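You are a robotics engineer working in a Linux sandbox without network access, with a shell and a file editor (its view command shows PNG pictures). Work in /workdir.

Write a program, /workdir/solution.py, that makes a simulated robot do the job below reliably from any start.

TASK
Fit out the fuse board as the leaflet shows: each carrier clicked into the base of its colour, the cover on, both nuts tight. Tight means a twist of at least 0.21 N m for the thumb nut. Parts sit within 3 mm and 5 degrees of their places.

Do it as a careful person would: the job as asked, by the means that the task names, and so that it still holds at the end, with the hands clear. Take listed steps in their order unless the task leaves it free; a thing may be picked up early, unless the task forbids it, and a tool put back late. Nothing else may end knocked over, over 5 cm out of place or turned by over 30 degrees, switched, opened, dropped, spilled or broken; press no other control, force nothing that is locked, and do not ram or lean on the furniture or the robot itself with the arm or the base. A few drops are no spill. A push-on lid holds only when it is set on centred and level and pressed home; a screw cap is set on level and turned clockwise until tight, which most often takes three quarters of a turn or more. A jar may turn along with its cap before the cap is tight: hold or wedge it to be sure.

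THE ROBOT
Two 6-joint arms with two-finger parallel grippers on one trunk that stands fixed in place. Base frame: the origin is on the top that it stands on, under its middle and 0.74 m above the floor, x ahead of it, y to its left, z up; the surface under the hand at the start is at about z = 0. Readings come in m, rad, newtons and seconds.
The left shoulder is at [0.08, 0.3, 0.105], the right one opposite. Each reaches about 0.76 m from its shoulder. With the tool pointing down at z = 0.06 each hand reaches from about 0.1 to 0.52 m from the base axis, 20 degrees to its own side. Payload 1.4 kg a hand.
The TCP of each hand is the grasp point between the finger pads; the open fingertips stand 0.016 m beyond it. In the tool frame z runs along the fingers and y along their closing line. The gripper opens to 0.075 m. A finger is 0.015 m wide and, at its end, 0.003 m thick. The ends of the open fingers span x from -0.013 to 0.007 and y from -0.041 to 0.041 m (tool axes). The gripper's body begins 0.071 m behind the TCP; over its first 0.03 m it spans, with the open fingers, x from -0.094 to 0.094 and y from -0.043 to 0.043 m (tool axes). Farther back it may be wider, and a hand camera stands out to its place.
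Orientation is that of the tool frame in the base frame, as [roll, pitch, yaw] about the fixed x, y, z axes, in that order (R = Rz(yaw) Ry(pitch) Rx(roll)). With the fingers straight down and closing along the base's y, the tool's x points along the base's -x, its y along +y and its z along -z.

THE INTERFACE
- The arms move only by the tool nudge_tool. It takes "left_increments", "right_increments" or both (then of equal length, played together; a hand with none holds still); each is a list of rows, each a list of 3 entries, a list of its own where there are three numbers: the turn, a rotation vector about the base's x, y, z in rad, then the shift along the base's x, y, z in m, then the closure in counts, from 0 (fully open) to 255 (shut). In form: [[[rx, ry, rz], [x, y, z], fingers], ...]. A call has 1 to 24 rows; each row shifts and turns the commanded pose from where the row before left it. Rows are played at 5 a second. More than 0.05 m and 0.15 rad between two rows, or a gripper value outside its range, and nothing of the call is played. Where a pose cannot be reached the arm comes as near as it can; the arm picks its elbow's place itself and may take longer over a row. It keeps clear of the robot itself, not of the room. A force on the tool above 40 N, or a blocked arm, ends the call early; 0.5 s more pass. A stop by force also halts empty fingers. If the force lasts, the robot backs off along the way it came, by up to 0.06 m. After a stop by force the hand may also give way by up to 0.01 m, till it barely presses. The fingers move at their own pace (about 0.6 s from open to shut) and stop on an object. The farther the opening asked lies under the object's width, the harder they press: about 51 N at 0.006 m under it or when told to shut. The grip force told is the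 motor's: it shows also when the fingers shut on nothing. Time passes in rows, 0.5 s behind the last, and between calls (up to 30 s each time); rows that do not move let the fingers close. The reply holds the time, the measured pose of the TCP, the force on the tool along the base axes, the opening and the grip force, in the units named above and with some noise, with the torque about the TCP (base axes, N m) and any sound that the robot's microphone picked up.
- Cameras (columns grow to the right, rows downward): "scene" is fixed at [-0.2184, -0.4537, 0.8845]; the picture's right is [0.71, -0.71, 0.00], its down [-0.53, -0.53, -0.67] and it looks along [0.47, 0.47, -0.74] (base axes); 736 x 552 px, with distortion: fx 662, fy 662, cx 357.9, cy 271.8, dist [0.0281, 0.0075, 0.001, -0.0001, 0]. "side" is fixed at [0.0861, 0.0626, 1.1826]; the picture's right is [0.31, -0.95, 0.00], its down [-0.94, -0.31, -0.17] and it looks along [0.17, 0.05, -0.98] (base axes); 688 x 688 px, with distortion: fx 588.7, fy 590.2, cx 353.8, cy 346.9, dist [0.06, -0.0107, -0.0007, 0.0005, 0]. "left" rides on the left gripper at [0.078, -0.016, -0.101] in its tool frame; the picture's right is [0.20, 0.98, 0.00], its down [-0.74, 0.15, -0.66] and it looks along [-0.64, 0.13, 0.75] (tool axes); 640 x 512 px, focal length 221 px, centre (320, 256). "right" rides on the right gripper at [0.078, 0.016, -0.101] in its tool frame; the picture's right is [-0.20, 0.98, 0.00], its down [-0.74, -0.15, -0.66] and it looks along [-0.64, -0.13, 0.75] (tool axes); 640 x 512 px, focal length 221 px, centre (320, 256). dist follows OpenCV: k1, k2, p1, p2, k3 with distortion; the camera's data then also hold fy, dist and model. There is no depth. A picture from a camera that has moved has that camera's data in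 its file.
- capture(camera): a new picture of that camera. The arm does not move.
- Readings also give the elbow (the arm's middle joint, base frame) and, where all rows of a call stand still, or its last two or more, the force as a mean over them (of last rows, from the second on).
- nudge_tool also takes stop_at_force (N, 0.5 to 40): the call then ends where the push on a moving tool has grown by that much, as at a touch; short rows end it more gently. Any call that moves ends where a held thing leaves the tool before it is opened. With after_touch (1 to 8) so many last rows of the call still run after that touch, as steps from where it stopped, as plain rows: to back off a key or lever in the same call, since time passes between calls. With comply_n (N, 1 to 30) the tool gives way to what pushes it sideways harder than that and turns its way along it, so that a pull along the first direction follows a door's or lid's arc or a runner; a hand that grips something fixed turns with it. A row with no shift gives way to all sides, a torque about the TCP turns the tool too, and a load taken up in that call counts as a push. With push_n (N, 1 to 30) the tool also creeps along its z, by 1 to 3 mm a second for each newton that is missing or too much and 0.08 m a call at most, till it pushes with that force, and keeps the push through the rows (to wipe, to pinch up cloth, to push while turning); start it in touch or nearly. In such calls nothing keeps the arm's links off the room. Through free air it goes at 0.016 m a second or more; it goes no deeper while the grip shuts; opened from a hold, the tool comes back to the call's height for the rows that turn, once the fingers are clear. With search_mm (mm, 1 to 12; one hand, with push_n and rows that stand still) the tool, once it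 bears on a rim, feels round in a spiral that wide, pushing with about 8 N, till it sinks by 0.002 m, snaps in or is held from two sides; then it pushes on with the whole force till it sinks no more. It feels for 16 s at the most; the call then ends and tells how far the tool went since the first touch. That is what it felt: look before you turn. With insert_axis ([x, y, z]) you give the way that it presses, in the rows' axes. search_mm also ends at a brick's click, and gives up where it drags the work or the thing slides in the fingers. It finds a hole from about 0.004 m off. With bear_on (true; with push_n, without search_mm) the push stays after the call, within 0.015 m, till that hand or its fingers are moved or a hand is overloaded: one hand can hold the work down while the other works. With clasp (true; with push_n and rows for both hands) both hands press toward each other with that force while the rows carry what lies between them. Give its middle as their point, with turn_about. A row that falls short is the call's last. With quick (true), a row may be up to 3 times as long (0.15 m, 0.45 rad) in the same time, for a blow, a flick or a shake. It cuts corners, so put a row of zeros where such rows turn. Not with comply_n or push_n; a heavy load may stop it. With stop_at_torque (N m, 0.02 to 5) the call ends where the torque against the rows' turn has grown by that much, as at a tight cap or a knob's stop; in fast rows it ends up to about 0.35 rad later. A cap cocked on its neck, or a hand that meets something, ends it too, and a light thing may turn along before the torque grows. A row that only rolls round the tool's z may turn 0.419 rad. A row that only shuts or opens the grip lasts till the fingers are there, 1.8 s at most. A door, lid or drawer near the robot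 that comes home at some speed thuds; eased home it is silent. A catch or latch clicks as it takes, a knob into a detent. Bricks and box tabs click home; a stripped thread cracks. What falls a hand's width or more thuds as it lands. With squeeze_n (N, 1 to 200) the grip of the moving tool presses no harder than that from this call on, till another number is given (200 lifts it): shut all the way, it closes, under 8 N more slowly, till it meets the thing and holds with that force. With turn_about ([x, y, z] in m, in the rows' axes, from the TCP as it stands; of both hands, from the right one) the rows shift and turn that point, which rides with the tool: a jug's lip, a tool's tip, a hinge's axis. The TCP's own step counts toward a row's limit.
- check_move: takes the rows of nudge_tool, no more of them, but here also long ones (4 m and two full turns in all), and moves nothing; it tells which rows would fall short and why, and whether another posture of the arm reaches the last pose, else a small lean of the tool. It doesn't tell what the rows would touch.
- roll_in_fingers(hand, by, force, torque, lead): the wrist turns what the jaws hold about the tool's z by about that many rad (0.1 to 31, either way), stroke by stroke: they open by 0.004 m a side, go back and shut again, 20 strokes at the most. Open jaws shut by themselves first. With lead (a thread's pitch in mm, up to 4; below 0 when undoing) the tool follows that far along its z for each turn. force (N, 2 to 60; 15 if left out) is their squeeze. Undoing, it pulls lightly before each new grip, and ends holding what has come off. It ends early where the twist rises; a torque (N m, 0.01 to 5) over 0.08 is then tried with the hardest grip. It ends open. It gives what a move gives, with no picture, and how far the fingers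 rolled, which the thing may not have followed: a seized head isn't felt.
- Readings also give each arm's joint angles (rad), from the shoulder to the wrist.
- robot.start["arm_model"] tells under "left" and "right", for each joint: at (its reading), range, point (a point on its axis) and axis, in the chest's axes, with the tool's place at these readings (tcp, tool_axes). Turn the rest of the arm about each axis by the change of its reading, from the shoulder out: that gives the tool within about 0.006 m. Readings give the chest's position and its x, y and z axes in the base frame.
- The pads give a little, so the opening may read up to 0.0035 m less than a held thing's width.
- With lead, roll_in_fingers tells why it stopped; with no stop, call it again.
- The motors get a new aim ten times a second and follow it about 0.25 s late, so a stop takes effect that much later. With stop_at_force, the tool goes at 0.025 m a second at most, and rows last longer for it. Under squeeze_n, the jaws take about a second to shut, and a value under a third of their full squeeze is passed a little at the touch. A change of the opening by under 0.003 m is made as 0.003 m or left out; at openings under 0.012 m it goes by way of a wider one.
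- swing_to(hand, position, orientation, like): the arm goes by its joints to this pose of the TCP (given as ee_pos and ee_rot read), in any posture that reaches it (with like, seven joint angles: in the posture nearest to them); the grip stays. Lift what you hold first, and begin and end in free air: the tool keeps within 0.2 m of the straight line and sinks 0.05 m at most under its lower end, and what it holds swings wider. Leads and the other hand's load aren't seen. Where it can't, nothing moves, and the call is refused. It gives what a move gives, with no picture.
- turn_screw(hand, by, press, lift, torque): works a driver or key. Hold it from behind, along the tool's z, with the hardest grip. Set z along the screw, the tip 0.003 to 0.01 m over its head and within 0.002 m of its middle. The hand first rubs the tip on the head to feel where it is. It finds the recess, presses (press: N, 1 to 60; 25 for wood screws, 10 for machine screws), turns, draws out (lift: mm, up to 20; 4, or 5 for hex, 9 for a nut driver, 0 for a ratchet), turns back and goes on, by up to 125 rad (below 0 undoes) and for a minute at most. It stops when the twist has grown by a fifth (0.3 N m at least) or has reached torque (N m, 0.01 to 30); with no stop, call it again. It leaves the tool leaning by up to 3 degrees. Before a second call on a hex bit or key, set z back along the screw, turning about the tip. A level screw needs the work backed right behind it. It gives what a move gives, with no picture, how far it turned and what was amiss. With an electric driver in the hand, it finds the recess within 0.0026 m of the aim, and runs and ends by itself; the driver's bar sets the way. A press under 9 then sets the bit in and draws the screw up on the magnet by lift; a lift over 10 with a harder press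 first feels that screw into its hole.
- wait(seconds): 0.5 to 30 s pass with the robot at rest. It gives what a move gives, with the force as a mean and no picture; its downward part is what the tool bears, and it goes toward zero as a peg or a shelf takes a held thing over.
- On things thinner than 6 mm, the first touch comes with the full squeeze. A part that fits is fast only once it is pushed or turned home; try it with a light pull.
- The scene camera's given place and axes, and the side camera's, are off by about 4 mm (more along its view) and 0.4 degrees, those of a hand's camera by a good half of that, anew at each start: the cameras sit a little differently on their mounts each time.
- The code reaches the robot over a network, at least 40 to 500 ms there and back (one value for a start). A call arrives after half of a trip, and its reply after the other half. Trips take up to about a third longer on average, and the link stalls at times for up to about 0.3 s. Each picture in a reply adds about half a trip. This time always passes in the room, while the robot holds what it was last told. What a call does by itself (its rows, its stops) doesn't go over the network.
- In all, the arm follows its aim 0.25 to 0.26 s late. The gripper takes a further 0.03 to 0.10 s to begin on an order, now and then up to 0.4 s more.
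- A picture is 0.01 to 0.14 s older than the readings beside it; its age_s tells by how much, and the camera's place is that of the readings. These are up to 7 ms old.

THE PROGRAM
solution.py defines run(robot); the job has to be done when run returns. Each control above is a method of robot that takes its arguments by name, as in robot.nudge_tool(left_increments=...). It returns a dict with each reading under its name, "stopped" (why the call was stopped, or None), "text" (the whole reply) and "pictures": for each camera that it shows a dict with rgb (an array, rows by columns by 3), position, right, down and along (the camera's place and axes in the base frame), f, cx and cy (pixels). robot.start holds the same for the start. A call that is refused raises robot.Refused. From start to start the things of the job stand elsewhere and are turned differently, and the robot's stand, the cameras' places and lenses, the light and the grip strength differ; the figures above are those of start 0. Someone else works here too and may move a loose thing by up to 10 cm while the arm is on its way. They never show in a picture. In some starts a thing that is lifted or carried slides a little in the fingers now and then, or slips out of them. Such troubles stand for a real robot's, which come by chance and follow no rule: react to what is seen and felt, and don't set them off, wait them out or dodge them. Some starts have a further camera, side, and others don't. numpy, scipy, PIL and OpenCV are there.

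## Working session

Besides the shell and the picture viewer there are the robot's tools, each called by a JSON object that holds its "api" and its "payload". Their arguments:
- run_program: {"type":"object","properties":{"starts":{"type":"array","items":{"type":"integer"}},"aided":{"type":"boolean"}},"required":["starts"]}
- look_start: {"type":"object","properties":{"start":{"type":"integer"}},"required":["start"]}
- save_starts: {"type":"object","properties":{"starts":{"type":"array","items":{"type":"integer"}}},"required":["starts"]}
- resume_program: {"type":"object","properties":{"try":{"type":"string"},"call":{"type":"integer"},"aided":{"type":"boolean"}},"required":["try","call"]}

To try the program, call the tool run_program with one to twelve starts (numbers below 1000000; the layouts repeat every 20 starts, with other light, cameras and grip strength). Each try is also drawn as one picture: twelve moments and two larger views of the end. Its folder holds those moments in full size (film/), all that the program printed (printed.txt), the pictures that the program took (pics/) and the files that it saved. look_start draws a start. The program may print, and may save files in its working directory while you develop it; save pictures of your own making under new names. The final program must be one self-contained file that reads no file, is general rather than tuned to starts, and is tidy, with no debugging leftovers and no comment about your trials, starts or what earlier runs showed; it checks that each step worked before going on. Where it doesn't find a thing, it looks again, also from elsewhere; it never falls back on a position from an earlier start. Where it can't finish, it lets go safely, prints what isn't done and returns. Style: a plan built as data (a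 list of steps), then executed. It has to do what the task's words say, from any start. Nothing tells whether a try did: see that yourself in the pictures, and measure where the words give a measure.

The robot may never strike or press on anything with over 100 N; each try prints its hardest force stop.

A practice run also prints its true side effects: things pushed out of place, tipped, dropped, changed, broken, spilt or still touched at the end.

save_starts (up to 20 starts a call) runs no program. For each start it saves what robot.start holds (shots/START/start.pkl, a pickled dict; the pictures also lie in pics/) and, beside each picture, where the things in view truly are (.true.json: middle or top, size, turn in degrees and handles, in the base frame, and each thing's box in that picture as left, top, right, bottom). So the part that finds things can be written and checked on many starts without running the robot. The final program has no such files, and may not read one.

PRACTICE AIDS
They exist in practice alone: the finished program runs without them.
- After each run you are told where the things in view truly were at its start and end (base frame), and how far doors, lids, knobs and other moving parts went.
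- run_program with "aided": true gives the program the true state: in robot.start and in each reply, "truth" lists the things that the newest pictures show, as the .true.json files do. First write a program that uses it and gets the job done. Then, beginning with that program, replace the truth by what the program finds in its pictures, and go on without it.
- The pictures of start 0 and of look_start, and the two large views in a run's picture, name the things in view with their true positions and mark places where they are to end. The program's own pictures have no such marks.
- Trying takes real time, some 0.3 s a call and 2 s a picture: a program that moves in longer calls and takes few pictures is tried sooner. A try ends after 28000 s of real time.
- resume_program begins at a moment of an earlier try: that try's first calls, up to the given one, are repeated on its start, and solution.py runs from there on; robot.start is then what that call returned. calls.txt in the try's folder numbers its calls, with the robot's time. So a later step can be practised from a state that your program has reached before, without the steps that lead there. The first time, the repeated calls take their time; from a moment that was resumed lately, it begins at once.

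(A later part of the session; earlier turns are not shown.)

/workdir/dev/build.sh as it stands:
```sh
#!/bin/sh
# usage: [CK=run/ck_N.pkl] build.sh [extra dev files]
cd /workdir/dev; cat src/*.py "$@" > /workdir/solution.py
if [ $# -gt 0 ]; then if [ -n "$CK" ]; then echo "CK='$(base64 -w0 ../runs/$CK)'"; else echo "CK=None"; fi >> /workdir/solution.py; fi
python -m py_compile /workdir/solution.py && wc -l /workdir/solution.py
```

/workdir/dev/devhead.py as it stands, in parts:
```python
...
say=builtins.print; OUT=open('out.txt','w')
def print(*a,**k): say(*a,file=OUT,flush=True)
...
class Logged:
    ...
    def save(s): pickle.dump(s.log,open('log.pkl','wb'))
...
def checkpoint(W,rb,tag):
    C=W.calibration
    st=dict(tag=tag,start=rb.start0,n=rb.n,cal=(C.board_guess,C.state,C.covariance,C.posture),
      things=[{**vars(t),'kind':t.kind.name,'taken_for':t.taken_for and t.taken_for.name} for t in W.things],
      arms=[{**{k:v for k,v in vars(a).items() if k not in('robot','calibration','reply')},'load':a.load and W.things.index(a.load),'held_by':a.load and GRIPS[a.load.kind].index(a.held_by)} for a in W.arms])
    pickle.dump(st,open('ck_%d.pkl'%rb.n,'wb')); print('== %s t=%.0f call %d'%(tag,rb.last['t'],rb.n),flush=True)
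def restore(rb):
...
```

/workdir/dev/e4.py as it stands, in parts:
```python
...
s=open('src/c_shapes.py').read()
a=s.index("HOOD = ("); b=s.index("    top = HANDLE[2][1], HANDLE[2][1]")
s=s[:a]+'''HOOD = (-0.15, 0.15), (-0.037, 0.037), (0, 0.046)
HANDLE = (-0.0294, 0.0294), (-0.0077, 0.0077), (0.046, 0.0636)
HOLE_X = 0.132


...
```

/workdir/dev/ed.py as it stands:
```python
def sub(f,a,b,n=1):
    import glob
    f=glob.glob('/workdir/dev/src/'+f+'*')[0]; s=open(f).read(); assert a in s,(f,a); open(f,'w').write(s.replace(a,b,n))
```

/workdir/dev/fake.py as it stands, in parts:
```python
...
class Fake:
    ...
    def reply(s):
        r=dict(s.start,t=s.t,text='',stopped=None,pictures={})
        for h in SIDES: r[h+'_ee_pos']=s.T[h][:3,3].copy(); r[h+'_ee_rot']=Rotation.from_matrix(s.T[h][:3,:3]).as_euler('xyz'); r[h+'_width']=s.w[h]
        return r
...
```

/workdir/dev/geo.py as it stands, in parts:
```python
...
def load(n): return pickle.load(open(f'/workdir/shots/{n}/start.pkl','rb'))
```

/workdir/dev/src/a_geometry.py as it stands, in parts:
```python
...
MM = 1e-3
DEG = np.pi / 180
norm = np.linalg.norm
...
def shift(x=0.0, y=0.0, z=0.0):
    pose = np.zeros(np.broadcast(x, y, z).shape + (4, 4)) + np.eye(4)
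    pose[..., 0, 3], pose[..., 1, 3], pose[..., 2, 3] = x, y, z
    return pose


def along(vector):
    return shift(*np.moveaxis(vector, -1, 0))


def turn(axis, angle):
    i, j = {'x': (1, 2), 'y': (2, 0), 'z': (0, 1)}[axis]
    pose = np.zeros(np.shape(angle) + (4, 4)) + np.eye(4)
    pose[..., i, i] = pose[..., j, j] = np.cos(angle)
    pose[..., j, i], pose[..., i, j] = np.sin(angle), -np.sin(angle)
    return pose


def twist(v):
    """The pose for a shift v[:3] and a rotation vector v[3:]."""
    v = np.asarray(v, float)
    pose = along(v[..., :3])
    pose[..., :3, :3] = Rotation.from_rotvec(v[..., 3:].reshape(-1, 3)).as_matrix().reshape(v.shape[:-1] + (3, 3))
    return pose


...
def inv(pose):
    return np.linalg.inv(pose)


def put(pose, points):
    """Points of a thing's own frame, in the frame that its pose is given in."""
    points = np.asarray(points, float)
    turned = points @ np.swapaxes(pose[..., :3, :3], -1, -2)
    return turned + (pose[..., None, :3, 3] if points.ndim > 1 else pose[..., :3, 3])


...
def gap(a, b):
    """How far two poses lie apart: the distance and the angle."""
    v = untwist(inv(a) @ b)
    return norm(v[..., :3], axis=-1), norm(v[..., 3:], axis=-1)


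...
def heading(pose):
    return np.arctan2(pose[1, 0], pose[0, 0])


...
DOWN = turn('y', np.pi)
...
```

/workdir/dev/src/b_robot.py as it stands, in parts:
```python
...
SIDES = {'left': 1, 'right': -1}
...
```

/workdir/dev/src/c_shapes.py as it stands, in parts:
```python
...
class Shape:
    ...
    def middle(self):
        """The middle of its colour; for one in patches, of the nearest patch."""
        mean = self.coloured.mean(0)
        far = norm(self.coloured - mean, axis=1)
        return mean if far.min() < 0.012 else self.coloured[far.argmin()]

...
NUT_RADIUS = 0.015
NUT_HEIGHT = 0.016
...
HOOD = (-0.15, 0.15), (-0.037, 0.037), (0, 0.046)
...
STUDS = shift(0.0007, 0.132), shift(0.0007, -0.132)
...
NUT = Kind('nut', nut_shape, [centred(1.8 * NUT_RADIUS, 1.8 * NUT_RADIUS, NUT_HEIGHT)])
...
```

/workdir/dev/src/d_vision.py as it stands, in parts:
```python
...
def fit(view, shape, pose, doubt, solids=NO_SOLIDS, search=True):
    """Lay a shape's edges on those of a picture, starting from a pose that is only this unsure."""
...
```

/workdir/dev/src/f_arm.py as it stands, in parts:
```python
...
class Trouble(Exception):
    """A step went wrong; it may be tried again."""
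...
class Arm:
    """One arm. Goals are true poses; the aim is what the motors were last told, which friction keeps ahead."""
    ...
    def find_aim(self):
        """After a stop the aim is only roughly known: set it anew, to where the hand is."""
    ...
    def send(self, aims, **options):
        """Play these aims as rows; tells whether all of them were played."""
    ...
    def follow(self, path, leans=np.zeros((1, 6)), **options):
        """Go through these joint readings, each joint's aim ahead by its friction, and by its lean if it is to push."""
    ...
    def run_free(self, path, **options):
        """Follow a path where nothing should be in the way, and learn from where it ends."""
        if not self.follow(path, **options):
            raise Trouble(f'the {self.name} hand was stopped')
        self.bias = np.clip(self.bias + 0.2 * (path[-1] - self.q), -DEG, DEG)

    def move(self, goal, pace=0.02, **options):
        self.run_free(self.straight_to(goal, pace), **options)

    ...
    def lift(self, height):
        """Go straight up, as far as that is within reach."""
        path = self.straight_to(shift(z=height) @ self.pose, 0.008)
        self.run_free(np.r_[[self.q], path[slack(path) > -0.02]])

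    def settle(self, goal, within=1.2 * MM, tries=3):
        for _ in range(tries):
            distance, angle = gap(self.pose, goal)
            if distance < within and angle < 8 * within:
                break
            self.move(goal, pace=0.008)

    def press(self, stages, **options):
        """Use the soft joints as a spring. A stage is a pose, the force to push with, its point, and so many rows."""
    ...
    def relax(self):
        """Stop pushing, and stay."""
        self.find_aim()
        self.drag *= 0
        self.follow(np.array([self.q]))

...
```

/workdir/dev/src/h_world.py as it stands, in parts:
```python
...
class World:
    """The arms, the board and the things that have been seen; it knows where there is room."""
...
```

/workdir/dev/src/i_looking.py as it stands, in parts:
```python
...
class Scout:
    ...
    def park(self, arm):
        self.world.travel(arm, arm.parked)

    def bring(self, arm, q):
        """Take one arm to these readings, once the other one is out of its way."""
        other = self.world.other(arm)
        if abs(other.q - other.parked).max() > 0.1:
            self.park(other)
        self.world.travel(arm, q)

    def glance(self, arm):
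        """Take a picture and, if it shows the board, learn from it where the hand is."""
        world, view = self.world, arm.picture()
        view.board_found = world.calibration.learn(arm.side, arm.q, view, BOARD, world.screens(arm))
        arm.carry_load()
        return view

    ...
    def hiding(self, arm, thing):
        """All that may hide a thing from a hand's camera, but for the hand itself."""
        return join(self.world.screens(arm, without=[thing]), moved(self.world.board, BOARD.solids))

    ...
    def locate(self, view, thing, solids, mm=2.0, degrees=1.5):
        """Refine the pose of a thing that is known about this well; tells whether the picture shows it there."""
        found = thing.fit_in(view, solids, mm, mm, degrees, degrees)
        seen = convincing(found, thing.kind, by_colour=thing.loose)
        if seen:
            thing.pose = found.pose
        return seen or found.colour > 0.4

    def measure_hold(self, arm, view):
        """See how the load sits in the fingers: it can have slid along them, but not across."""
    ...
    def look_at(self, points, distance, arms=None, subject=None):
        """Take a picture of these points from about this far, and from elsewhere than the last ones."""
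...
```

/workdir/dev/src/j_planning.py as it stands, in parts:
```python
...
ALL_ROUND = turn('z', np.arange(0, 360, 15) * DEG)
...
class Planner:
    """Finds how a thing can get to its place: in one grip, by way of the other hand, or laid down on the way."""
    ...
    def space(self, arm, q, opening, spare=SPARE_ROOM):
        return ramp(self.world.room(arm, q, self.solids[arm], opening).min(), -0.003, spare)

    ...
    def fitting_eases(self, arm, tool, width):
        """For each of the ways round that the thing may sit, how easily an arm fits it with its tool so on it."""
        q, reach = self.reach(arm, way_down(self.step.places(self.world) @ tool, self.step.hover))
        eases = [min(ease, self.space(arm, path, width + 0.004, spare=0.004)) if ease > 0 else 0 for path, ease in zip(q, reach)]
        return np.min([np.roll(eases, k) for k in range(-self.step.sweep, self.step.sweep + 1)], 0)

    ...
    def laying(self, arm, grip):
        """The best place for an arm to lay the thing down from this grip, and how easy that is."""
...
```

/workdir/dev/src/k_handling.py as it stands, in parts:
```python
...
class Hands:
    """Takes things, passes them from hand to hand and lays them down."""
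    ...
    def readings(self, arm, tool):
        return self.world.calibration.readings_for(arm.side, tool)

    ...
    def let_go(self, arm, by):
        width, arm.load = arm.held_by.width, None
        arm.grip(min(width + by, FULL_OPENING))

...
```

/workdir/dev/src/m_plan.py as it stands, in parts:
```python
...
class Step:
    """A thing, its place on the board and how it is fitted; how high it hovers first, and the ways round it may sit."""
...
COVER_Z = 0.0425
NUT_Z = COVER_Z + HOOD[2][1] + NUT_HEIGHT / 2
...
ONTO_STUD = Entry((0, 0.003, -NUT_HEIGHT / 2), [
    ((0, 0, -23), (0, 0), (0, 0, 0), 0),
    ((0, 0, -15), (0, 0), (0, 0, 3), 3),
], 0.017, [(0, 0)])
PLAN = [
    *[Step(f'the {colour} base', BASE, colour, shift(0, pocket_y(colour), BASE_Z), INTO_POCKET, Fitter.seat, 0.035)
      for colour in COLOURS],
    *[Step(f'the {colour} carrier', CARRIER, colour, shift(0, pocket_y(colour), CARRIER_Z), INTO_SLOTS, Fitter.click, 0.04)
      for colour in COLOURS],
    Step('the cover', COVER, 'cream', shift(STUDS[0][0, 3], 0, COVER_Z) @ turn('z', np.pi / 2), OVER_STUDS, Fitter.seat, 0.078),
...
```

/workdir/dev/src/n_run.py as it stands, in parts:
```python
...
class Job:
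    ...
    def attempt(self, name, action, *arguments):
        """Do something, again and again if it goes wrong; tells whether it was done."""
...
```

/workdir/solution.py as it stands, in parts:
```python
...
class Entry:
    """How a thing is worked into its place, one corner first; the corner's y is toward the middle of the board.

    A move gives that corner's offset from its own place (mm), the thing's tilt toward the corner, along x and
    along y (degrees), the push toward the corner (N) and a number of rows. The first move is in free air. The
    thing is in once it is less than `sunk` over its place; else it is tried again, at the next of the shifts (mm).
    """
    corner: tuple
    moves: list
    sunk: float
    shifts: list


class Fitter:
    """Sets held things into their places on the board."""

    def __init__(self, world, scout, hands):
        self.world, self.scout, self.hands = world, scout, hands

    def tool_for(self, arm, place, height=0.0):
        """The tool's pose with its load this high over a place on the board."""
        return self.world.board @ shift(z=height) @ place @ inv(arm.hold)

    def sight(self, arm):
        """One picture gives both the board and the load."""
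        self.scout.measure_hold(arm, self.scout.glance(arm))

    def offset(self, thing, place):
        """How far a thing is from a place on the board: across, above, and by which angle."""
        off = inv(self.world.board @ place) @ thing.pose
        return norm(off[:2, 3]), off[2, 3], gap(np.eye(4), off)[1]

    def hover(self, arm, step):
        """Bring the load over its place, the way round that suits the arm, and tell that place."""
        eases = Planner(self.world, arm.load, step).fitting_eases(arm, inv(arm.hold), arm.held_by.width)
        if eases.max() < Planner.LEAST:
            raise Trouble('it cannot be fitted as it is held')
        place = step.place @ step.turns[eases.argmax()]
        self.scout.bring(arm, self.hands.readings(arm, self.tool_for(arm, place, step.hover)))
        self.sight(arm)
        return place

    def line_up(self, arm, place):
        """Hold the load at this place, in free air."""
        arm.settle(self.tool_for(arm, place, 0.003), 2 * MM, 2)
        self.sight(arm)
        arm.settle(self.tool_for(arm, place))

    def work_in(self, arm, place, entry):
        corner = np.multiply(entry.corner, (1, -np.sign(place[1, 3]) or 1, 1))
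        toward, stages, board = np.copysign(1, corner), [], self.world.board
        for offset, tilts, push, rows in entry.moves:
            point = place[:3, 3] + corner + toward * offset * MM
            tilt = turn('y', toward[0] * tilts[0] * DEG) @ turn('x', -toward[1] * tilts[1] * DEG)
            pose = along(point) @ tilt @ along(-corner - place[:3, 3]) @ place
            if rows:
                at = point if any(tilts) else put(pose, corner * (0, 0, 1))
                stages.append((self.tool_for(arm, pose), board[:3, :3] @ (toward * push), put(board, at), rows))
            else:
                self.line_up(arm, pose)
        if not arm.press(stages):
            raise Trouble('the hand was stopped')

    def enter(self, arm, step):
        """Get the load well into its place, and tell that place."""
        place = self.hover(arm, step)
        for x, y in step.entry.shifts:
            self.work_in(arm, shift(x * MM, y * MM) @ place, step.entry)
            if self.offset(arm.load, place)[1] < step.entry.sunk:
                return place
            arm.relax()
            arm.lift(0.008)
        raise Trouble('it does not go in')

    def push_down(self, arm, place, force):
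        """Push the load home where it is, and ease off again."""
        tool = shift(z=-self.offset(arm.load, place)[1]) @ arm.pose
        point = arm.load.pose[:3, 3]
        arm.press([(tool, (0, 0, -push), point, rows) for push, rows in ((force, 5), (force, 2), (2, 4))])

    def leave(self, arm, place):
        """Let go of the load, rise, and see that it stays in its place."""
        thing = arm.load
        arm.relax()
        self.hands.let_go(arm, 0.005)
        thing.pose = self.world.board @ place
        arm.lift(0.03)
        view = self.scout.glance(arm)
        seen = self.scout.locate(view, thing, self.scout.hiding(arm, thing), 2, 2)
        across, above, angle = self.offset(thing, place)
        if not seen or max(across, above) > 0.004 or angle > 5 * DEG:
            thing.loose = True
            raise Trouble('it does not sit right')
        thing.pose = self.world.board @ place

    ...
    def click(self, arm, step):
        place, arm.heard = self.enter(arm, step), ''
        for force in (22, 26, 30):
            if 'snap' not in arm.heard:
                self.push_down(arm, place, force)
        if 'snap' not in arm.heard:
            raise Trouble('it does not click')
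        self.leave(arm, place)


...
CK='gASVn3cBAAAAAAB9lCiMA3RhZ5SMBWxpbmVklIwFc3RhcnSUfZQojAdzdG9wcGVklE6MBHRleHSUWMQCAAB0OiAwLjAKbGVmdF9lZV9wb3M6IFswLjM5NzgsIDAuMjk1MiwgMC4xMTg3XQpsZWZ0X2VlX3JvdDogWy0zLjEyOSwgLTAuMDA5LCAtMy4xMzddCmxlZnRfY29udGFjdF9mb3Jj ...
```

```bash
cd /workdir/dev && cat src/c_shapes.py; cat s5.py; cat t_n.py
```

```text
# ---------------------------------------------------------------------------- shapes of the things

@dataclass
class Shape:
    """What a thing looks like.

    An edge is its two ends and the normals of the two faces that meet there. A spot is a point
    and a weight: above zero where the thing has its colour, below zero where it has not.
    """
    edges: np.ndarray
    solids: np.ndarray = field(default_factory=lambda: NO_SOLIDS)
    colour: str = None
    spots: np.ndarray = None

    def __add__(self, other):
        return replace(self, edges=np.concatenate([self.edges, other.edges]), solids=join(self.solids, other.solids))

    def coloured(self):
        return self.spots[self.spots[:, 3] > 0, :3]

    def middle(self):
        """The middle of its colour; for one in patches, of the nearest patch."""
        mean = self.coloured.mean(0)
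        far = norm(self.coloured - mean, axis=1)
        return mean if far.min() < 0.012 else self.coloured[far.argmin()]

    def painted(self, colour, inside, outside=np.zeros((0, 3))):
        spots = np.r_[np.c_[inside, np.ones(len(inside))], np.c_[outside, -np.ones(len(outside))]]
        return replace(self, colour=colour, spots=spots)

    def at(self, pose):
        edges = self.edges @ pose[:3, :3].T
        edges[:, :2] += pose[:3, 3]
        return Shape(edges, moved(pose, self.solids))


NO_SHAPE = Shape(np.zeros((0, 4, 3)))


def corners(xs, ys):
    return np.array([(xs[1], ys[0]), (xs[1], ys[1]), (xs[0], ys[1]), (xs[0], ys[0])])


def circle(radius, sides=16):
    angles = np.arange(sides) * 2 * np.pi / sides
    return radius * np.c_[np.cos(angles), np.sin(angles)]


def marking(outline, z):
    """An outline drawn on a face that looks up."""
    up = (0, 0, 1)
    return Shape(np.array([((*a, z), (*b, z), up, up) for a, b in zip(outline, np.roll(outline, -1, 0))]))


def stack(outlines, zs):
    """A convex body through anticlockwise outlines at these heights."""
    rings = np.array([np.c_[outline, np.full(len(outline), z)] for outline, z in zip(outlines, zs)])
    ends = np.roll(rings, -1, 1)
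    walls = np.cross((ends - rings)[:-1], np.diff(rings, axis=0))
    walls /= norm(walls, axis=2, keepdims=True)
    up = np.zeros_like(rings[:1]) + (0, 0, 1)
    level = np.stack([rings, ends, np.r_[-up, walls], np.r_[walls, up]], 2)
    rising = np.stack([rings[:-1], rings[1:], walls, np.roll(walls, 1, 1)], 2)
    inner = min(outlines, key=np.ptp) * (0.75 if len(rings[0]) > 8 else 1)
    return Shape(np.r_[level, rising].reshape(-1, 4, 3), box(*zip(inner.min(0), inner.max(0)), (zs[0], zs[-1])))


def prism(outline, zs):
    return stack([outline] * 2, zs)


def block(xs, ys, zs):
    return prism(corners(xs, ys), zs)


# Bases and carriers: x runs along them, z points up once they are fitted, the origin is in the body's middle.
BASE_SIZE = np.array([0.0516, 0.0217, 0.0239])
CARRIER_SIZE = np.array([0.0478, 0.0218, 0.023])
BLADE_SIZE = np.array([0.003, 0.0092, 0.0134])
BLADE_XS = (-0.014, 0.014)


def slots():
    return sum((marking(corners(*centred(0.003, 0.010)) + (x, 0), BASE_SIZE[2] / 2) for x in BLADE_XS), NO_SHAPE)


def blades():
    outline, top = corners(*centred(*BLADE_SIZE[:2])), -CARRIER_SIZE[2] / 2
    blade = stack([outline * (0.5, 1), outline], (top - BLADE_SIZE[2], top))
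    return sum((blade.at(shift(x)) for x in BLADE_XS), NO_SHAPE)


def lettering(xs, z):
    """Strokes across a label."""
    return Shape(np.array([((x, -0.004, z), (x, 0.004, z), (0, 0, 1), (0, 0, 1)) for x in xs]))


def body_shape(colour, size=np.array([0.0498, 0.0226, 0.0226])):
    """A plain block; by default, what a base and a carrier have in common."""
    return block(*centred(*size)).painted(colour, skin(*centred(*size - 0.006), 0.009))


def base_shape(colour):
    return body_shape(colour, BASE_SIZE) + slots()


def carrier_shape(colour):
    outline, top, bevel = corners(*centred(*CARRIER_SIZE[:2])), CARRIER_SIZE[2] / 2, 0.003
    body = stack([outline, outline, outline - bevel * np.sign(outline)], (-top, top - bevel, top))
    return replace(body_shape(colour, CARRIER_SIZE - 0.001), edges=body.edges) + blades()


NUT_RADIUS = 0.015
NUT_HEIGHT = 0.016


def nut_shape(colour):
    """A knurled disc on a collar."""
    top = NUT_HEIGHT / 2
    knurl = stack([circle(NUT_RADIUS - bevel, 24) for bevel in (0, 0, 0.001)], (-0.0028, top - 0.001, top))
    knurl.solids = join(*[moved(turn('z', angle * DEG), knurl.solids) for angle in (0, 30, 60)])
    shape = knurl + prism(circle(0.009), (-top, -0.0028)) + marking(circle(0.0036, 10), top)
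    ring, others = np.r_[circle(0.008, 8), circle(0.012, 12)], np.r_[circle(0.0005, 3), circle(0.021, 15)]
    return shape.painted(colour, np.c_[ring, np.full(20, top)], np.c_[others, np.full(18, top)])


# The cover and the holder: the origin is under the middle, x runs along the cover.
HOOD = (-0.15, 0.15), (-0.037, 0.037), (0, 0.046)
HANDLE = (-0.0294, 0.0294), (-0.0077, 0.0077), (0.046, 0.0636)
HOLE_X = 0.132


def cover_shape(colour):
    """The hood is clear, so all of its rim shows; its top edges are rounded."""
    rim = block(*HOOD[:2], (0, 0.0079)) + marking(corners(*np.add(HOOD[:2], (0.0031, -0.0031))), 0.0079)
    hood = block(*np.add(HOOD[:2], (0.0003, -0.0003)), (0.0079, 0.0448))
    shape = block(*HANDLE) + Shape(np.r_[rim.edges, hood.edges[4:]])
    top = HANDLE[2][1], HANDLE[2][1]
    around = skin(*np.add(HANDLE[:2], (-0.016, 0.016)), (0.055, 0.055), 0.008)
    beside = distances(around, box(*HANDLE)) > 0.012
    return shape.painted(colour, skin(*np.add(HANDLE[:2], (0.003, -0.003)), top, 0.005), around[beside])


def holder_shape(colour):
    shape, top = block(*centred(0.14, 0.1495), (0, 0.02)), 0.02
    holes = list(itertools.product((-0.046, 0, 0.046), (-0.041, 0.041)))
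    for hole in holes:
        shape += marking(corners(*centred(0.0122, 0.035)) + hole, top)
    inside = [(x, y + along, top) for x, y in holes for along in (-0.012, 0, 0.012)]
    outside = [(x + across, y, top) for x, y in holes for across in (-0.016, 0.016)] + [(x, 0, top) for x, _ in holes]
    return shape.painted(colour, np.array(inside), np.array(outside))


# The board: its origin is on the table, under the middle of the row of pockets.
COLOURS = ('red', 'white', 'yellow', 'green', 'black', 'blue')
POCKET_PITCH = 0.039
POCKET_SIZE = (0.0523, 0.0231)
POCKET_DEPTH = 0.010
PANEL_TOP = 0.041
PANEL = (-0.1022, 0.048), (-0.1597, 0.1597), (0.0115, PANEL_TOP)
PLATE = (-0.1221, 0.0667), (-0.1795, 0.1795), (0, 0.0115)
LEGEND = (-0.0796, -0.0431), (-0.1251, 0.1251)
BAR = (-0.095, -0.0835), (-0.0595, 0.0595), (PANEL_TOP, 0.0483)
STUDS = shift(0.0007, 0.132), shift(0.0007, -0.132)
POST_TOP = 0.085
STUD_TOP = 0.106


def pocket_y(colour):
    return (2.5 - COLOURS.index(colour)) * POCKET_PITCH


def board_shape():
    shape = marking(corners(*LEGEND), PANEL_TOP + 0.001) + block(*PANEL) + block(*PLATE)
    shape.solids = join(shape.solids, box(*BAR))
    for colour in COLOURS:
        shape += marking(corners(*centred(*POCKET_SIZE)) + (0, pocket_y(colour)), PANEL_TOP)
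    for stud in STUDS:
        shape += (prism(circle(0.007), (PANEL_TOP, POST_TOP)) + prism(circle(0.0028), (POST_TOP, STUD_TOP))).at(stud)
    level = PANEL_TOP, PANEL_TOP
    around = skin(np.add(LEGEND[0], (-0.016, 0.008)), np.add(LEGEND[1], (-0.02, 0.02)), level, 0.008)
    beside = distances(around, box(*LEGEND, (0, 1))) > 0.003
    return shape.painted('white', skin(*np.add(LEGEND, (0.003, -0.003)), level, 0.008), around[beside])


BOARD = board_shape()


def bench_solids():
    """What is kept clear of, in the board's frame: the leaflet, the cartons beside it and the bench's bounds."""
    leaflet = moved(shift(0.088) @ turn('y', 28 * DEG), box((0, 0.3), (-0.192, 0.238), (-0.01, 0.315)))
    cartons = box((0.05, 0.3), (0.27, 0.62), (0, 0.092)), box((0.04, 0.3), (-0.63, -0.278), (0, 0.092))
    bounds = box((0.3, 1), (-1, 1), (0, 1)), box((-1, 1), (-1, -0.67), (0, 1)), box((-1, 1), (0.85, 1.5), (0, 1))
    return join(leaflet, *cartons, *bounds)


@dataclass(eq=False)
class Kind:
    """A kind of thing: its shape, the boxes that hold it, and the marks that tell it and its top from others."""
    name: str
    shape: callable
    boxes: list
    marks: Shape = None

    def __post_init__(self):
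        self.shape = functools.cache(self.shape)
        self.solids = join(*[box(*bounds) for bounds in self.boxes])
        self.points = np.concatenate([skin(*bounds, max(0.012, bounds[0][1] / 8)) for bounds in self.boxes])

    def balls(self, pose):
        return np.c_[put(pose, self.points), np.zeros(len(self.points))]


BASE = Kind('base', base_shape, [centred(*BASE_SIZE)], slots() + slots() + lettering((-0.002, 0.002), BASE_SIZE[2] / 2))
CARRIER = Kind('carrier', carrier_shape, [centred(*CARRIER_SIZE), ((-0.0153, 0.0153), (-0.005, 0.005), (-0.0255, 0))],
               blades() + lettering(np.linspace(-0.014, 0.014, 6), CARRIER_SIZE[2] / 2))
BODY = Kind('base or carrier', body_shape, [centred(0.0498, 0.0226, 0.0226)])
NUT = Kind('nut', nut_shape, [centred(1.8 * NUT_RADIUS, 1.8 * NUT_RADIUS, NUT_HEIGHT)])
COVER = Kind('cover', cover_shape, [HOOD, HANDLE])
HOLDER = Kind('holder', holder_shape, [centred(0.14, 0.15) + [(0, 0.02)]])

def run(robot):
    global RB
    RB=rb=Logged(robot)
    try:
        W,tag=restore(rb); J=Job(W); F=J.fitter; st=PLAN[13]; arm=W.arms[0]
        place=st.place@turn('z',75*DEG)
        sp=[((r*np.cos(a),r*np.sin(a),-16.5),(0,0),(0,0,2),1) for r,a in zip(np.linspace(1,3.5,16),np.arange(16)*50*DEG)]
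        E=Entry((0,0,-NUT_HEIGHT/2),[((0,0,-23),(0,0),(0,0,0),0),((0,0,-16.5),(0,0),(0,0,2),2),*sp,((0,0,-14),(0,0),(0,0,2),1),((0,0,-6),(0,0),(0,0,2),4)],0,[])
        for meth in ('wiggle','search'):
          for x,y in ((0,0),(2.5,0),(-2.5,0),(0,2.5),(0,-2.5),(2,2)):
            pl=shift(x*MM,y*MM)@place
            if meth=='wiggle': F.work_in(arm,pl,E)
            else:
                F.line_up(arm,shift(z=.021)@pl); arm.send([arm.aim]*2,push_n=5,search_mm=4,insert_axis=[0,0,-1])
            state(W,arm,'>> %s %s %s t%.0f'%(meth,x,y,rb.last['t']))
            arm.relax(); arm.lift(.024-F.offset(arm.load,place)[1])
    except Exception as e: print(traceback.format_exc()); say(repr(e))
    finally: rb.save()
exec(open('t_p.py').read())
seen=set()
for n in range(20):
    B=board_of(n); key=tuple(B[:2,3].round(2))
    if key in seen: continue
    seen.add(key); W=truth_world(n); W.things=[Thing(COVER,'cream',B@PLAN[12].place)]; out=[]
    for stud in STUDS:
        c=put(B@stud,(0,0,.097))
        for a in W.arms:
            az=np.arctan2(c[1]-a.side*.3,c[0]-.06); s=''
            for p in (0,6,12,18,24,30,36,42,48):
                yaws=np.arange(-120,121,5)*DEG; T=shift(*c)@tool_down(az+yaws,p*DEG)@shift(z=-.013)
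                q=W.calibration.readings_for(a.side,T); q2=W.calibration.readings_for(a.side,shift(z=.025)@T); ok=(slack(q)>.06)&(slack(q2)>.03)
                ok&=W.room(a,np.nan_to_num(q),W.scenery(a),.04)>.0005
                s+='%4d'%(5*ok.sum())
            out.append(a.name[0]+s)
    print("%.2f %5.2f"%key,' | '.join(out))
```

```bash
cd /workdir/dev && cat src/g_finding.py && cat ed.py && sed -n 1,60p src/e_calibration.py
```

```text
# ---------------------------------------------------------------------------- finding things

def grid(xs, ys, step):
    x, y = np.meshgrid(np.arange(*xs, step), np.arange(*ys, step))
    return np.c_[x.ravel(), y.ravel(), np.zeros(x.size)]


def likely_poses(view, shape, places, turns, solids, apart, count):
    """The poses that lay the shape's spots best on its colour: its coloured middle over one of the
    places, turned in one of these ways. They come with their ratings, the best first."""
    spots = shape.spots[np.random.default_rng(0).permutation(len(shape.spots))[:120]]
    inside = spots[:, 3] > 0
    weights = np.where(inside, 1 / inside.sum(), -1 / max((~inside).sum(), 1))
    middles = put(turns, shape.middle)
    colour = cv2.GaussianBlur(view.colour_maps[shape.colour], (0, 0), 1.0)
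    raised = places + (0, 0, middles[:, 2].mean())
    coloured = sample(cv2.dilate(colour, None), view.pixels(raised)) > 0.5
    places = places[coloured][view.shows(raised[coloured], solids)]
    if not len(places):
        return []
    poses = shift(*(places[:, None] - middles * (1, 1, 0)).T) @ turns[:, None]
    ratings = np.array([sample(colour, view.project(put(inv(view.pose) @ row, spots[:, :3]))) @ weights for row in poses])
    best_turn, best = ratings.argmax(0), ratings.max(0)
    found = []
    while len(found) < count and best.max() > 0.25:
        k = best.argmax()
        found.append((best[k], poses[best_turn[k], k]))
        best[norm(places - places[k], axis=1) < apart] = 0
    return found


def find_board(view, solids):
    """The board's likeliest fit in a picture, wherever it stands before the robot."""
    turns = turn('z', np.arange(-45, 46, 3) * DEG)
    guesses = likely_poses(view, BOARD, grid((0.2, 0.7), (-0.5, 0.5), 0.008), turns, solids, 0.03, 6)
    fits = [fit(view, BOARD, pose, spread(10, (2, 2, 3)), solids) for _, pose in guesses]
    return max(fits, key=lambda found: found.support * min(found.count, 200) * found.colour, default=Fit(np.eye(4)))


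QUARTER_TURNS = turn('x', np.arange(4) * 90 * DEG)


def mark_votes(view, pose, solids):
    """How well a picture bears out that a block is a base or a carrier, at each quarter turn about its length."""
    votes = np.zeros((2, 4))
    for (row, kind), quarters in itertools.product(enumerate((BASE, CARRIER)), range(4)):
        shape = kind.shape(None)
        found = fit(view, shape, pose @ QUARTER_TURNS[quarters], spread(1.5, 1.5), solids, search=False)
        marks = trace(view, replace(kind.marks, solids=shape.solids), found.pose, solids)
        if len(marks.points):
            offsets, strength = view.nearest_edges(marks.pixels, marks.normals, 1.5)
            votes[row, quarters] = (np.clip(strength / 0.18, 0, 1) * np.exp(-offsets ** 2) - 0.35).sum()
    return votes


@dataclass(eq=False)
class Thing:
    """A thing on the bench, with the clarity and the eye of the picture that its pose is from."""
    kind: Kind
    colour: str
    pose: np.ndarray
    clarity: float = 0.0
    eye: np.ndarray = None
    votes: np.ndarray = field(default_factory=lambda: np.zeros((2, 4)))
    taken_for: Kind = None
    loose: bool = True

    def __str__(self):
        return f'{self.colour} {self.kind.name}' if self.is_block else self.kind.name

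    @property
    def is_block(self):
        return self.colour in COLOURS

    @property
    def shape(self):
        return self.kind.shape(self.colour)

    @property
    def solids(self):
        return moved(self.pose, self.kind.solids)

    @property
    def middle(self):
        return put(self.pose, self.shape.middle)

    @property
    def foot(self):
        """The point under its origin at the level of its lowest face."""
        return self.pose[:3, 3] + (0, 0, (self.kind.points @ self.pose[2, :3].round()).min())

    def clarity_in(self, view, solids):
        shown = view.shows(put(self.pose, self.shape.coloured), solids).mean()
        return shown ** 3 * 0.2 / max(norm(self.middle - view.pose[:3, 3]), 0.2)

    def fit_in(self, view, solids, across_mm, up_mm, tilt_deg, turn_deg, shape=None):
        doubt = spread((across_mm, across_mm, up_mm), (tilt_deg, tilt_deg, 0.01 if self.kind is NUT else turn_deg))
        return fit(view, shape or self.shape, self.pose, respread(doubt, shift(*-self.pose[:3, 3]) @ self.pose), solids)

    def chances(self):
        """For a block, its votes with what is usual: a base mostly stands and a carrier mostly lies."""
        ups = (self.pose @ QUARTER_TURNS)[:, 2, 2]
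        return self.votes + 4 * np.array([ups > 0.7, abs(ups) < 0.7])

    def lead_as(self, kind):
        as_base, as_carrier = self.chances().max(1)
        return (as_base - as_carrier) * {BASE: 1, CARRIER: -1}.get(kind, 0)

    @property
    def lead(self):
        return np.diff(np.sort(self.chances().ravel()))[-1] if self.is_block else np.inf

    def decide(self):
        chances = self.chances() + 1000 * np.array([[self.taken_for is BASE], [self.taken_for is CARRIER]])
        row, quarters = np.unravel_index(chances.argmax(), (2, 4))
        self.kind, self.pose = (BASE, CARRIER)[row], self.pose @ QUARTER_TURNS[quarters]
        self.votes = np.roll(self.votes, -quarters, 1)

    def seen_at(self, pose, view, solids):
        """Take in a sighting: its pose unless a clearer one is known, and what it tells of a block's kind."""
        if self.is_block:
            alike = pose @ np.r_[QUARTER_TURNS, turn('z', np.pi) @ QUARTER_TURNS]
            pose = alike[gap(self.pose, alike)[1].argmin()]
        clarity = replace(self, pose=pose).clarity_in(view, solids)
        if clarity > 0.8 * self.clarity or norm(pose[:3, 3] - self.pose[:3, 3]) > 0.015 / clarity:
            self.pose, self.clarity, self.eye = pose, clarity, view.pose[:3, 3]
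        if self.is_block and self.lead < 25:
            self.votes = self.votes + mark_votes(view, pose, solids)
            self.decide()


def convincing(found, kind, by_colour=True):
    """Whether a fit is good enough; off the bench, shade and glare may take the colour from a thing."""
    least = {NUT: (0.5, 18, 0.4), COVER: (0.66, 200, 0.55), HOLDER: (0.7, 100, 0.5)}.get(kind, (0.58, 25, 0.5))
    return np.greater((found.support, found.count, found.colour if by_colour else 1), least).all()


def sightings(view, wanted, places, solids):
    """The things of these kinds and colours that a picture shows, resting on these places."""
    found, things, eye = [], [], view.pose[:3, 3]
    for kind, colour in wanted:
        rest = shift(z=-kind.points[:, 2].min())
        turns = rest[None] if kind is NUT else turn('z', np.arange(0, 180, 10) * DEG) @ rest
        for rating, pose in likely_poses(view, kind.shape(colour), places, turns, solids, 0.025, 4):
            thing = Thing(kind, colour, pose)
            if rating > 0.38 and thing.clarity_in(view, solids) > 0.25:
                laid = thing.fit_in(view, solids, 4, 1.8, 0.7, 6)
                if convincing(laid, kind):
                    found.append((laid.support + 0.5 * laid.colour, replace(thing, pose=laid.pose)))
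    for _, thing in sorted(found, key=lambda sighting: -sighting[0]):
        behind = eye + 1.2 * (thing.middle - eye)
        if not hidden(eye, behind[None], grown(join(*[other.solids for other in things]), 0.003))[0]:
            things.append(thing)
    return things
def sub(f,a,b,n=1):
    import glob
    f=glob.glob('/workdir/dev/src/'+f+'*')[0]; s=open(f).read(); assert a in s,(f,a); open(f,'w').write(s.replace(a,b,n))

# ---------------------------------------------------------------------------- where the hands truly are

class Calibration:
    """A Kalman filter on the board's place and on how far each hand lies from its readings.

    The board is the landmark. An arm has lasting errors (joint zeros, sag under its weight, the tool's
    seat) and passing ones (joints, tool) that fade as it moves on.
    """
    ARM = np.r_[[1.4 * DEG] * 6, [0.15 * DEG] * 4, [2.5 * MM] * 3, [0.5 * DEG] * 3,
                [0.2 * DEG] * 6, [0.6 * MM] * 3, [0.1 * DEG] * 3]
    PASSING = np.arange(len(ARM)) >= 16
    FADING_TRAVEL = 0.8
    NUDGE = 1e-6

    def __init__(self):
        self.board_guess = None
        self.prior = np.r_[25 * MM, 25 * MM, 3 * DEG, self.ARM, self.ARM]
        self.state = np.zeros(len(self.prior))
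        self.covariance = np.diag(self.prior ** 2)
        self.rows = {side: 3 + k * len(self.ARM) + np.arange(len(self.ARM)) for k, side in enumerate((1, -1))}
        self.posture = {1: np.zeros(6), -1: np.zeros(6)}

    def board(self, state=None):
        x, y, yaw = (self.state if state is None else state)[..., :3].T
        return self.board_guess @ shift(x, y) @ turn('z', yaw)

    def fading(self, side, q):
        travel = norm(q - self.posture[side], axis=-1, keepdims=True)
        return np.where(self.PASSING, np.exp(-travel / self.FADING_TRAVEL), 1)

    def errors(self, side, q, state=None):
        """What the true joint angles have beyond these readings, and the tool's pose on its seat."""
        errors = (self.state if state is None else state)[..., self.rows[side]] * self.fading(side, q)
        zeros, sag, seat, joints, tool = np.split(errors, (6, 10, 16, 22), -1)
        bent = (sag + 0.12 * DEG) @ np.eye(6)[1:5] * (weight_torques(side, q) - (0, 6, 5, 0, 0, 0))
        return zeros + bent + joints, twist(seat + tool)

    def hand(self, side, q, state=None):
        """The true pose of the tool at these joint readings."""
        offsets, seat = self.errors(side, q, state)
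        return tool_pose(side, q + offsets) @ seat

    def readings_for(self, side, goal):
        """The joint readings at which the tool truly has this pose; NaN where there are none."""
        q = joints_for(side, goal)
        for _ in range(3):
            offsets, seat = self.errors(side, np.where(np.isfinite(q), q, self.posture[side]))
            q = joints_for(side, goal @ inv(seat)) - offsets
        return q

    def arrive(self, side, q):
        kept = np.ones(len(self.state))
        kept[self.rows[side]] = self.fading(side, q)
        self.state = self.state * kept
        self.covariance = self.covariance * np.outer(kept, kept) + np.diag(self.prior ** 2 * (1 - kept ** 2))
        self.posture[side] = q

    def nudged(self):
        """The state with each entry in turn a little greater, for finding slopes."""
```

```bash
cd /workdir/dev && cp -r src src_bak1 && cat > src/l_fitting.py <<'EOF'


# ---------------------------------------------------------------------------- fitting things to the board

@dataclass
class Entry:
    """How a thing is worked into its place, one corner first; the corner's y is toward the middle of the board.

    A move gives that corner's offset from its own place (mm), the thing's tilt toward the corner, along x and
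    along y (degrees), the push toward the corner (N) and a number of rows. The first move is in free air; if it is
    the only one, the robot feels for the way in by itself. The thing is in once it is less than `sunk` over its
    place; else it is tried again, at the next of the shifts (mm).
    """
    corner: tuple
    moves: list
    sunk: float
    shifts: list


class Fitter:
    """Sets held things into their places on the board."""

    def __init__(self, world, scout, hands):
        self.world, self.scout, self.hands = world, scout, hands

    def tool_for(self, arm, place, height=0.0):
        """The tool's pose with its load this high over a place on the board."""
        return self.world.board @ shift(z=height) @ place @ inv(arm.hold)

    def sight(self, arm):
        """One picture gives both the board and the load."""
        self.scout.measure_hold(arm, self.scout.glance(arm))

    def offset(self, thing, place):
        """How far a thing is from a place on the board: across, above, and by which angle."""
        off = inv(self.world.board @ place) @ thing.pose
        return norm(off[:2, 3]), off[2, 3], gap(np.eye(4), off)[1]

    def hover(self, arm, step):
        """Bring the load over its place, the way round that suits the arm, and tell that place."""
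        eases = Planner(self.world, arm.load, step).fitting_eases(arm, inv(arm.hold), arm.held_by.width)
        if eases.max() < Planner.LEAST:
            raise Trouble('it cannot be fitted as it is held')
        place = step.place @ step.turns[eases.argmax()]
        self.scout.bring(arm, self.hands.readings(arm, self.tool_for(arm, place, step.hover)))
        self.sight(arm)
        return place

    def line_up(self, arm, place):
        """Hold the load at this place, in free air."""
        arm.settle(self.tool_for(arm, place, 0.003), 2 * MM, 2)
        self.sight(arm)
        arm.settle(self.tool_for(arm, place))

    def work_in(self, arm, place, entry):
        corner = np.multiply(entry.corner, (1, -np.sign(place[1, 3]) or 1, 1))
        toward, stages, board = np.copysign(1, corner), [], self.world.board
        for offset, tilts, push, rows in entry.moves:
            point = place[:3, 3] + corner + toward * offset * MM
            tilt = turn('y', toward[0] * tilts[0] * DEG) @ turn('x', -toward[1] * tilts[1] * DEG)
            pose = along(point) @ tilt @ along(-corner - place[:3, 3]) @ place
            if rows:
                at = point if any(tilts) else put(pose, corner * (0, 0, 1))
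                stages.append((self.tool_for(arm, pose), board[:3, :3] @ (toward * push), put(board, at), rows))
            else:
                self.line_up(arm, pose)
        if not stages:
            arm.send([arm.aim] * 2, push_n=5, search_mm=4, insert_axis=[0, 0, -1])
        elif not arm.press(stages):
            raise Trouble('the hand was stopped')

    def enter(self, step):
        """Get the step's thing well into its place; tell the hand that holds it, and the place."""
        arm = self.hands.fetch(step)
        place = self.hover(arm, step)
        for x, y in step.entry.shifts:
            self.work_in(arm, shift(x * MM, y * MM) @ place, step.entry)
            if self.offset(arm.load, place)[1] < step.entry.sunk:
                return arm, place
            arm.relax()
            arm.lift(0.008)
        raise Trouble('it does not go in')

    def push_down(self, arm, place, force):
        """Push the load home where it is, and ease off again."""
        tool = shift(z=-self.offset(arm.load, place)[1]) @ arm.pose
        point = arm.load.pose[:3, 3]
        arm.press([(tool, (0, 0, -push), point, rows) for push, rows in ((force, 5), (force, 2), (2, 4))])

    def leave(self, arm, step, place):
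        """Let go of the load and rise."""
        thing = arm.load
        arm.relax()
        self.hands.let_go(arm, 0.005)
        thing.pose, self.world.fitted[step] = self.world.board @ place, (arm, thing, place)
        arm.lift(0.03)

    def confirm(self, step):
        """See that a thing sits where it was left; if no look bears that out, the step is to be done again."""
        arm, thing, place = self.world.fitted[step]
        for again in range(4):
            view = self.scout.look_at(thing.middle[None], 0.17, [arm], thing) if again else self.scout.glance(arm)
            thing.pose = self.world.board @ place
            seen = self.scout.locate(view, thing, self.scout.hiding(arm, thing), 2, 2)
            across, above, angle = self.offset(thing, place)
            if seen and across < 0.004 and above < 0.003 and angle < 5 * DEG:
                thing.pose = self.world.board @ place
                return
        del self.world.fitted[step]
        thing.loose = step.entry is not None
        raise Trouble('it does not sit right')

    def seat(self, step):
        arm, place = self.enter(step)
        self.leave(arm, step, place)

    def click(self, step):
        arm, place = self.enter(step)
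        arm.heard = ''
        for force in (22, 26, 30):
            if 'snap' not in arm.heard:
                self.push_down(arm, place, force)
        if 'snap' not in arm.heard:
            raise Trouble('it does not click')
        self.leave(arm, step, place)

    def widest_stroke(self, nut, step):
        """The arm that turns a nut farthest in one stroke, its tool's pose on the nut, and the angle to either side."""
        planner, offers = Planner(self.world, nut, step), []
        for arm, grip in itertools.product(self.world.arms, planner.grips):
            if grip.face[0, 0] == 1 and grip.pitch > 0:
                eases = planner.fitting_eases(arm, grip.tool, grip.width + 0.01)
                for count in range(1, 5):
                    least = np.min([np.roll(eases, k) for k in range(-count, count + 1)], 0)
                    merit = min(least.max(), 0.5) * count + 0.1 * least.max() - abs(grip.pitch - 24 * DEG)
                    offers.append((merit, arm, step.turns[least.argmax()] @ grip.tool, count * 2 * np.pi / len(eases)))
        return max(offers, key=first)[1:]

    def tighten(self, step):
        """Turn a nut down stroke by stroke: briskly till it resists, then slowly till it has twice stood the full twist."""
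        world, width = self.world, 2 * NUT_RADIUS
        nut = min(world.things, key=lambda thing: gap(thing.pose, world.board @ step.place)[0])
        arm, tool, sweep = self.widest_stroke(nut, step)

        def pose_at(angle):
            return world.board @ step.place @ shift(z=0.0015) @ turn('z', angle) @ tool

        def arc(start, end, pace):
            return self.hands.readings(arm, pose_at(np.linspace(start, end, int(abs(end - start) / pace) + 2)[1:]))

        self.scout.bring(arm, self.hands.readings(arm, shift(z=0.03) @ pose_at(0)))
        arm.grip(width + 0.014)
        self.scout.glance(arm)
        arm.move(pose_at(0), pace=0.006, stop_at_force=self.hands.TOUCH)
        angle, stops, strokes = 0, 0, [(8 * DEG, 0.15), (2.5 * DEG, 0.26), (2.5 * DEG, 0.26)]
        for _ in range(70):
            pace, torque = strokes[stops]
            arm.run_free(arc(angle, sweep, 8 * DEG))
            arm.grip(0)
            gripped = abs(arm.opening + 0.001 - width) < 0.004
            stopped = gripped and not arm.follow(arc(sweep, max(-sweep, sweep - 22 * pace), pace), stop_at_torque=torque)
            angle, stops = heading(arm.pose @ inv(pose_at(0))), stops + 1 if stopped else 0
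            arm.grip(width + 0.014)
            arm.find_aim()
            if not gripped or stops == len(strokes):
                break
        if stops == len(strokes):
            world.fitted[step] = arm, nut, step.place
        arm.lift(0.03)
        if step not in world.fitted:
            raise Trouble('it does not get tight')
EOF
cat > /tmp/e.py <<'EOF'
import sys; sys.path.insert(0,'/workdir/dev')
from ed import sub
sub('h_',"        self.things, self.eyes, self.lost_at = [], [], []\n","        self.things, self.eyes, self.lost_at, self.fitted = [], [], [], {}\n")
sub('j_',"""        eases = [min(ease, self.space(arm, path, width + 0.004, spare=0.004)) if ease > 0 else 0 for path, ease in zip(q, reach)]
        return np.min([np.roll(eases, k) for k in range(-self.step.sweep, self.step.sweep + 1)], 0)
""","""        return np.array([min(ease, self.space(arm, path, width + 0.004, spare=0.004)) if ease > 0 else 0
                         for path, ease in zip(q, reach)])
""")
sub('m_',"    sweep: int = 0\n","")
sub('m_',"    fit: callable\n","    action: callable\n")
sub('m_',"""ONTO_STUD = Entry((0, 0.003, -NUT_HEIGHT / 2), [
    ((0, 0, -23), (0, 0), (0, 0, 0), 0),
    ((0, 0, -15), (0, 0), (0, 0, 3), 3),
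], 0.017, [(0, 0)])
""","""ONTO_STUD = Entry((0, 0, -NUT_HEIGHT / 2), [
    ((0, 0, -16), (0, 0), (0, 0, 0), 0),
], 0.008, [(0, 0), (0, 0), (-2, 0), (2, 0), (0, 2), (0, -2)])
""")
sub('m_',"""    *[Step(f'the {side} nut', NUT, 'brass', stud @ shift(z=NUT_Z), ONTO_STUD, Fitter.seat, 0.035, ALL_ROUND, 2)
      for side, stud in zip(SIDES, STUDS)],
""","""    *[Step(f'the {side} nut', NUT, 'brass', stud @ shift(z=NUT_Z + THREAD), ONTO_STUD, Fitter.seat, 0.03, ALL_ROUND)
      for side, stud in zip(SIDES, STUDS)],
    *[Step(f'tightening the {side} nut', NUT, 'brass', stud @ shift(z=NUT_Z), None, Fitter.tighten, 0.03, ALL_ROUND)
      for side, stud in zip(SIDES, STUDS)],
""")
sub('m_',"NUT_Z = COVER_Z + HOOD[2][1] + NUT_HEIGHT / 2\n","NUT_Z = COVER_Z + HOOD[2][1] + NUT_HEIGHT / 2\nTHREAD = 0.0055\n")
sub('n_',"""    def fit(self, step):
        step.fit(self.fitter, self.hands.fetch(step), step)
""","""    def fit(self, step):
        if step not in self.world.fitted:
            step.action(self.fitter, step)
        self.fitter.confirm(step)

    def stand_back(self):
        for arm in self.world.arms:
            if arm.load:
                self.hands.lay_aside(arm)
            self.scout.park(arm)
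""")
sub('n_',"""    print('Not done""","""    job.attempt('standing back', job.stand_back)
    print('Not done""")
sub('k_',"""    def put_down(self, arm, pose):
""","""    def lay_aside(self, arm):
        _, spot = Planner(self.world, arm.load).laying(arm, replace(arm.held_by, tool=inv(arm.hold)))
        if spot is None:
            raise Trouble(f'there is no place for the {arm.load}')
        self.put_down(arm, spot)

    def put_down(self, arm, pose):
""")
EOF
python /tmp/e.py
cat > s2.py <<'EOF'

STEPS=[13,14,15,16]; Job.ATTEMPTS=3
_fetch=Hands.fetch
def fetch(s,st):
    if not any(a.load for a in s.world.arms): checkpoint(s.world,RB,st.name)
    arm=_fetch(s,st); checkpoint(s.world,RB,st.name); return arm
Hands.fetch=fetch
_ws=Fitter.widest_stroke
def ws(s,n,st):
    checkpoint(s.world,RB,st.name); r=_ws(s,n,st); print('  stroke',r[0].name,'pitch %.0f sweep %.0f'%(np.arccos(-r[1][2,2])/DEG,r[2]/DEG)); return r
Fitter.widest_stroke=ws
_fo=Arm.follow
def fo(a,path,*b,**o):
    h0=heading(a.pose@DOWN); r=_fo(a,path,*b,**o)
    if 'stop_at_torque' in o and (not r or o['stop_at_torque']>.16): print('  twist',o['stop_at_torque'],r,'turned %.0f'%(((heading(a.pose@DOWN)-h0)/DEG+180)%360-180),'F',a.reply[a.name+'_contact_force'],'T',a.reply[a.name+'_ft_torque'],a.reply[a.name+'_gripper_force'])
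    return r
Arm.follow=fo
def run(robot):
    global RB
    RB=rb=Logged(robot)
    try:
        W,tag=restore(rb) if CK else (World(rb),None)
        J=Job(W); todo=[PLAN[i] for i in STEPS]
        if not CK: J.attempt('!!look',J.look_over); print('board',W.board[:2,3],heading(W.board)/DEG,rb.last['t'],[str(t) for t in W.things])
        else: todo=todo[[st.name for st in todo].index(tag):]
        while todo and J.attempt('!!'+todo[0].name,J.fit,todo[0]): todo.pop(0)
        J.attempt('!!back',J.stand_back)
        say('left',[st.name for st in todo])
    except Exception as e: print(traceback.format_exc()); say(repr(e))
    finally: rb.save()
EOF
ls ../runs | tail -3; CK=024_start0/ck_636.pkl ./build.sh devhead.py spy.py s2.py; ls ../runs/024_start0 | head -20
```

```text
029_start0
030_start0
031_start0
2303 /workdir/solution.py
calls.txt
ck_636.pkl
film
film.png
log.pkl
out.txt
pics
printed.txt
solution.py
```

{"api": "resume_program", "payload": {"try": "024_start0", "call": 636, "aided": true}}

```text
start 0: the program ran to its end; ended at 1164 s after 102 calls; force stops 0; side effects: none; picture: runs/032_start0/film.png
truly, at the start (base frame, m): fuse base middle [0.328, 0.2, 0.012], turned -174.0 degrees; fuse base middle [0.317, 0.031, 0.012], turned 106.0 degrees; fuse base middle [0.258, 0.14, 0.012], turned 115.0 degrees; fuse base middle [0.465, 0.286, 0.012], turned 13.0 degrees; fuse base middle [0.227, 0.194, 0.012], turned 94.0 degrees; fuse base middle [0.263, 0.279, 0.012], turned 80.0 degrees; fuse cover middle [0.346, 0.507, 0.032], turned 164.0 degrees; fuse carrier middle [0.189, -0.115, 0.011], turned 2.0 degrees; fuse carrier middle [0.313, -0.052, 0.011], turned -38.0 degrees; fuse carrier middle [0.225, -0.043,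 0.011], turned 3.0 degrees; fuse carrier middle [0.184, 0.104, 0.011], turned 55.0 degrees; fuse carrier middle [0.354, -0.403, 0.011], turned 87.0 degrees; fuse carrier middle [0.139, -0.042, 0.011], turned -41.0 degrees; thumb nut middle [0.191, -0.318, 0.008], turned 20.0 degrees; thumb nut middle [0.121, -0.183, 0.008], turned 101.0 degrees; carrier holder middle [0.375, -0.235, 0.01], turned -90.0 degrees
truly, at the end (base frame, m): fuse base middle [0.483, 0.147, 0.044], turned -90.0 degrees; fuse base middle [0.483, 0.108, 0.044], turned 90.0 degrees; fuse base middle [0.483, 0.069, 0.044], turned 90.0 degrees; fuse base middle [0.483, 0.031, 0.044], turned 90.0 degrees; fuse base middle [0.483, -0.008, 0.044], turned 90.0 degrees; fuse base middle [0.483, -0.048, 0.044], turned 90.0 degrees; fuse cover middle [0.485, 0.046, 0.097], turned 88.0 degrees; fuse carrier middle [0.483, 0.147, 0.062], turned -91.0 degrees; fuse carrier middle [0.483, 0.109, 0.062], turned -90.0 degrees; fuse carrier middle [0.483, 0.069, 0.062], turned -90.0 degrees; fuse carrier middle [0.483, 0.031, 0.062], turned 90.0 degrees; fuse carrier middle [0.483, -0.023, 0.063], turned -90.0 degrees; fuse carrier middle [0.482, -0.05, 0.074], turned 90.0 degrees; thumb nut middle [0.277, 0.02, 0.008], turned 13.0 degrees; thumb nut middle [0.361, 0.439, 0.015], turned 140.0 degrees; carrier holder middle [0.375, -0.235, 0.01], turned -90.0 degrees
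left ['the left nut', 'the right nut', 'tightening the left nut', 'tightening the right nut']
```

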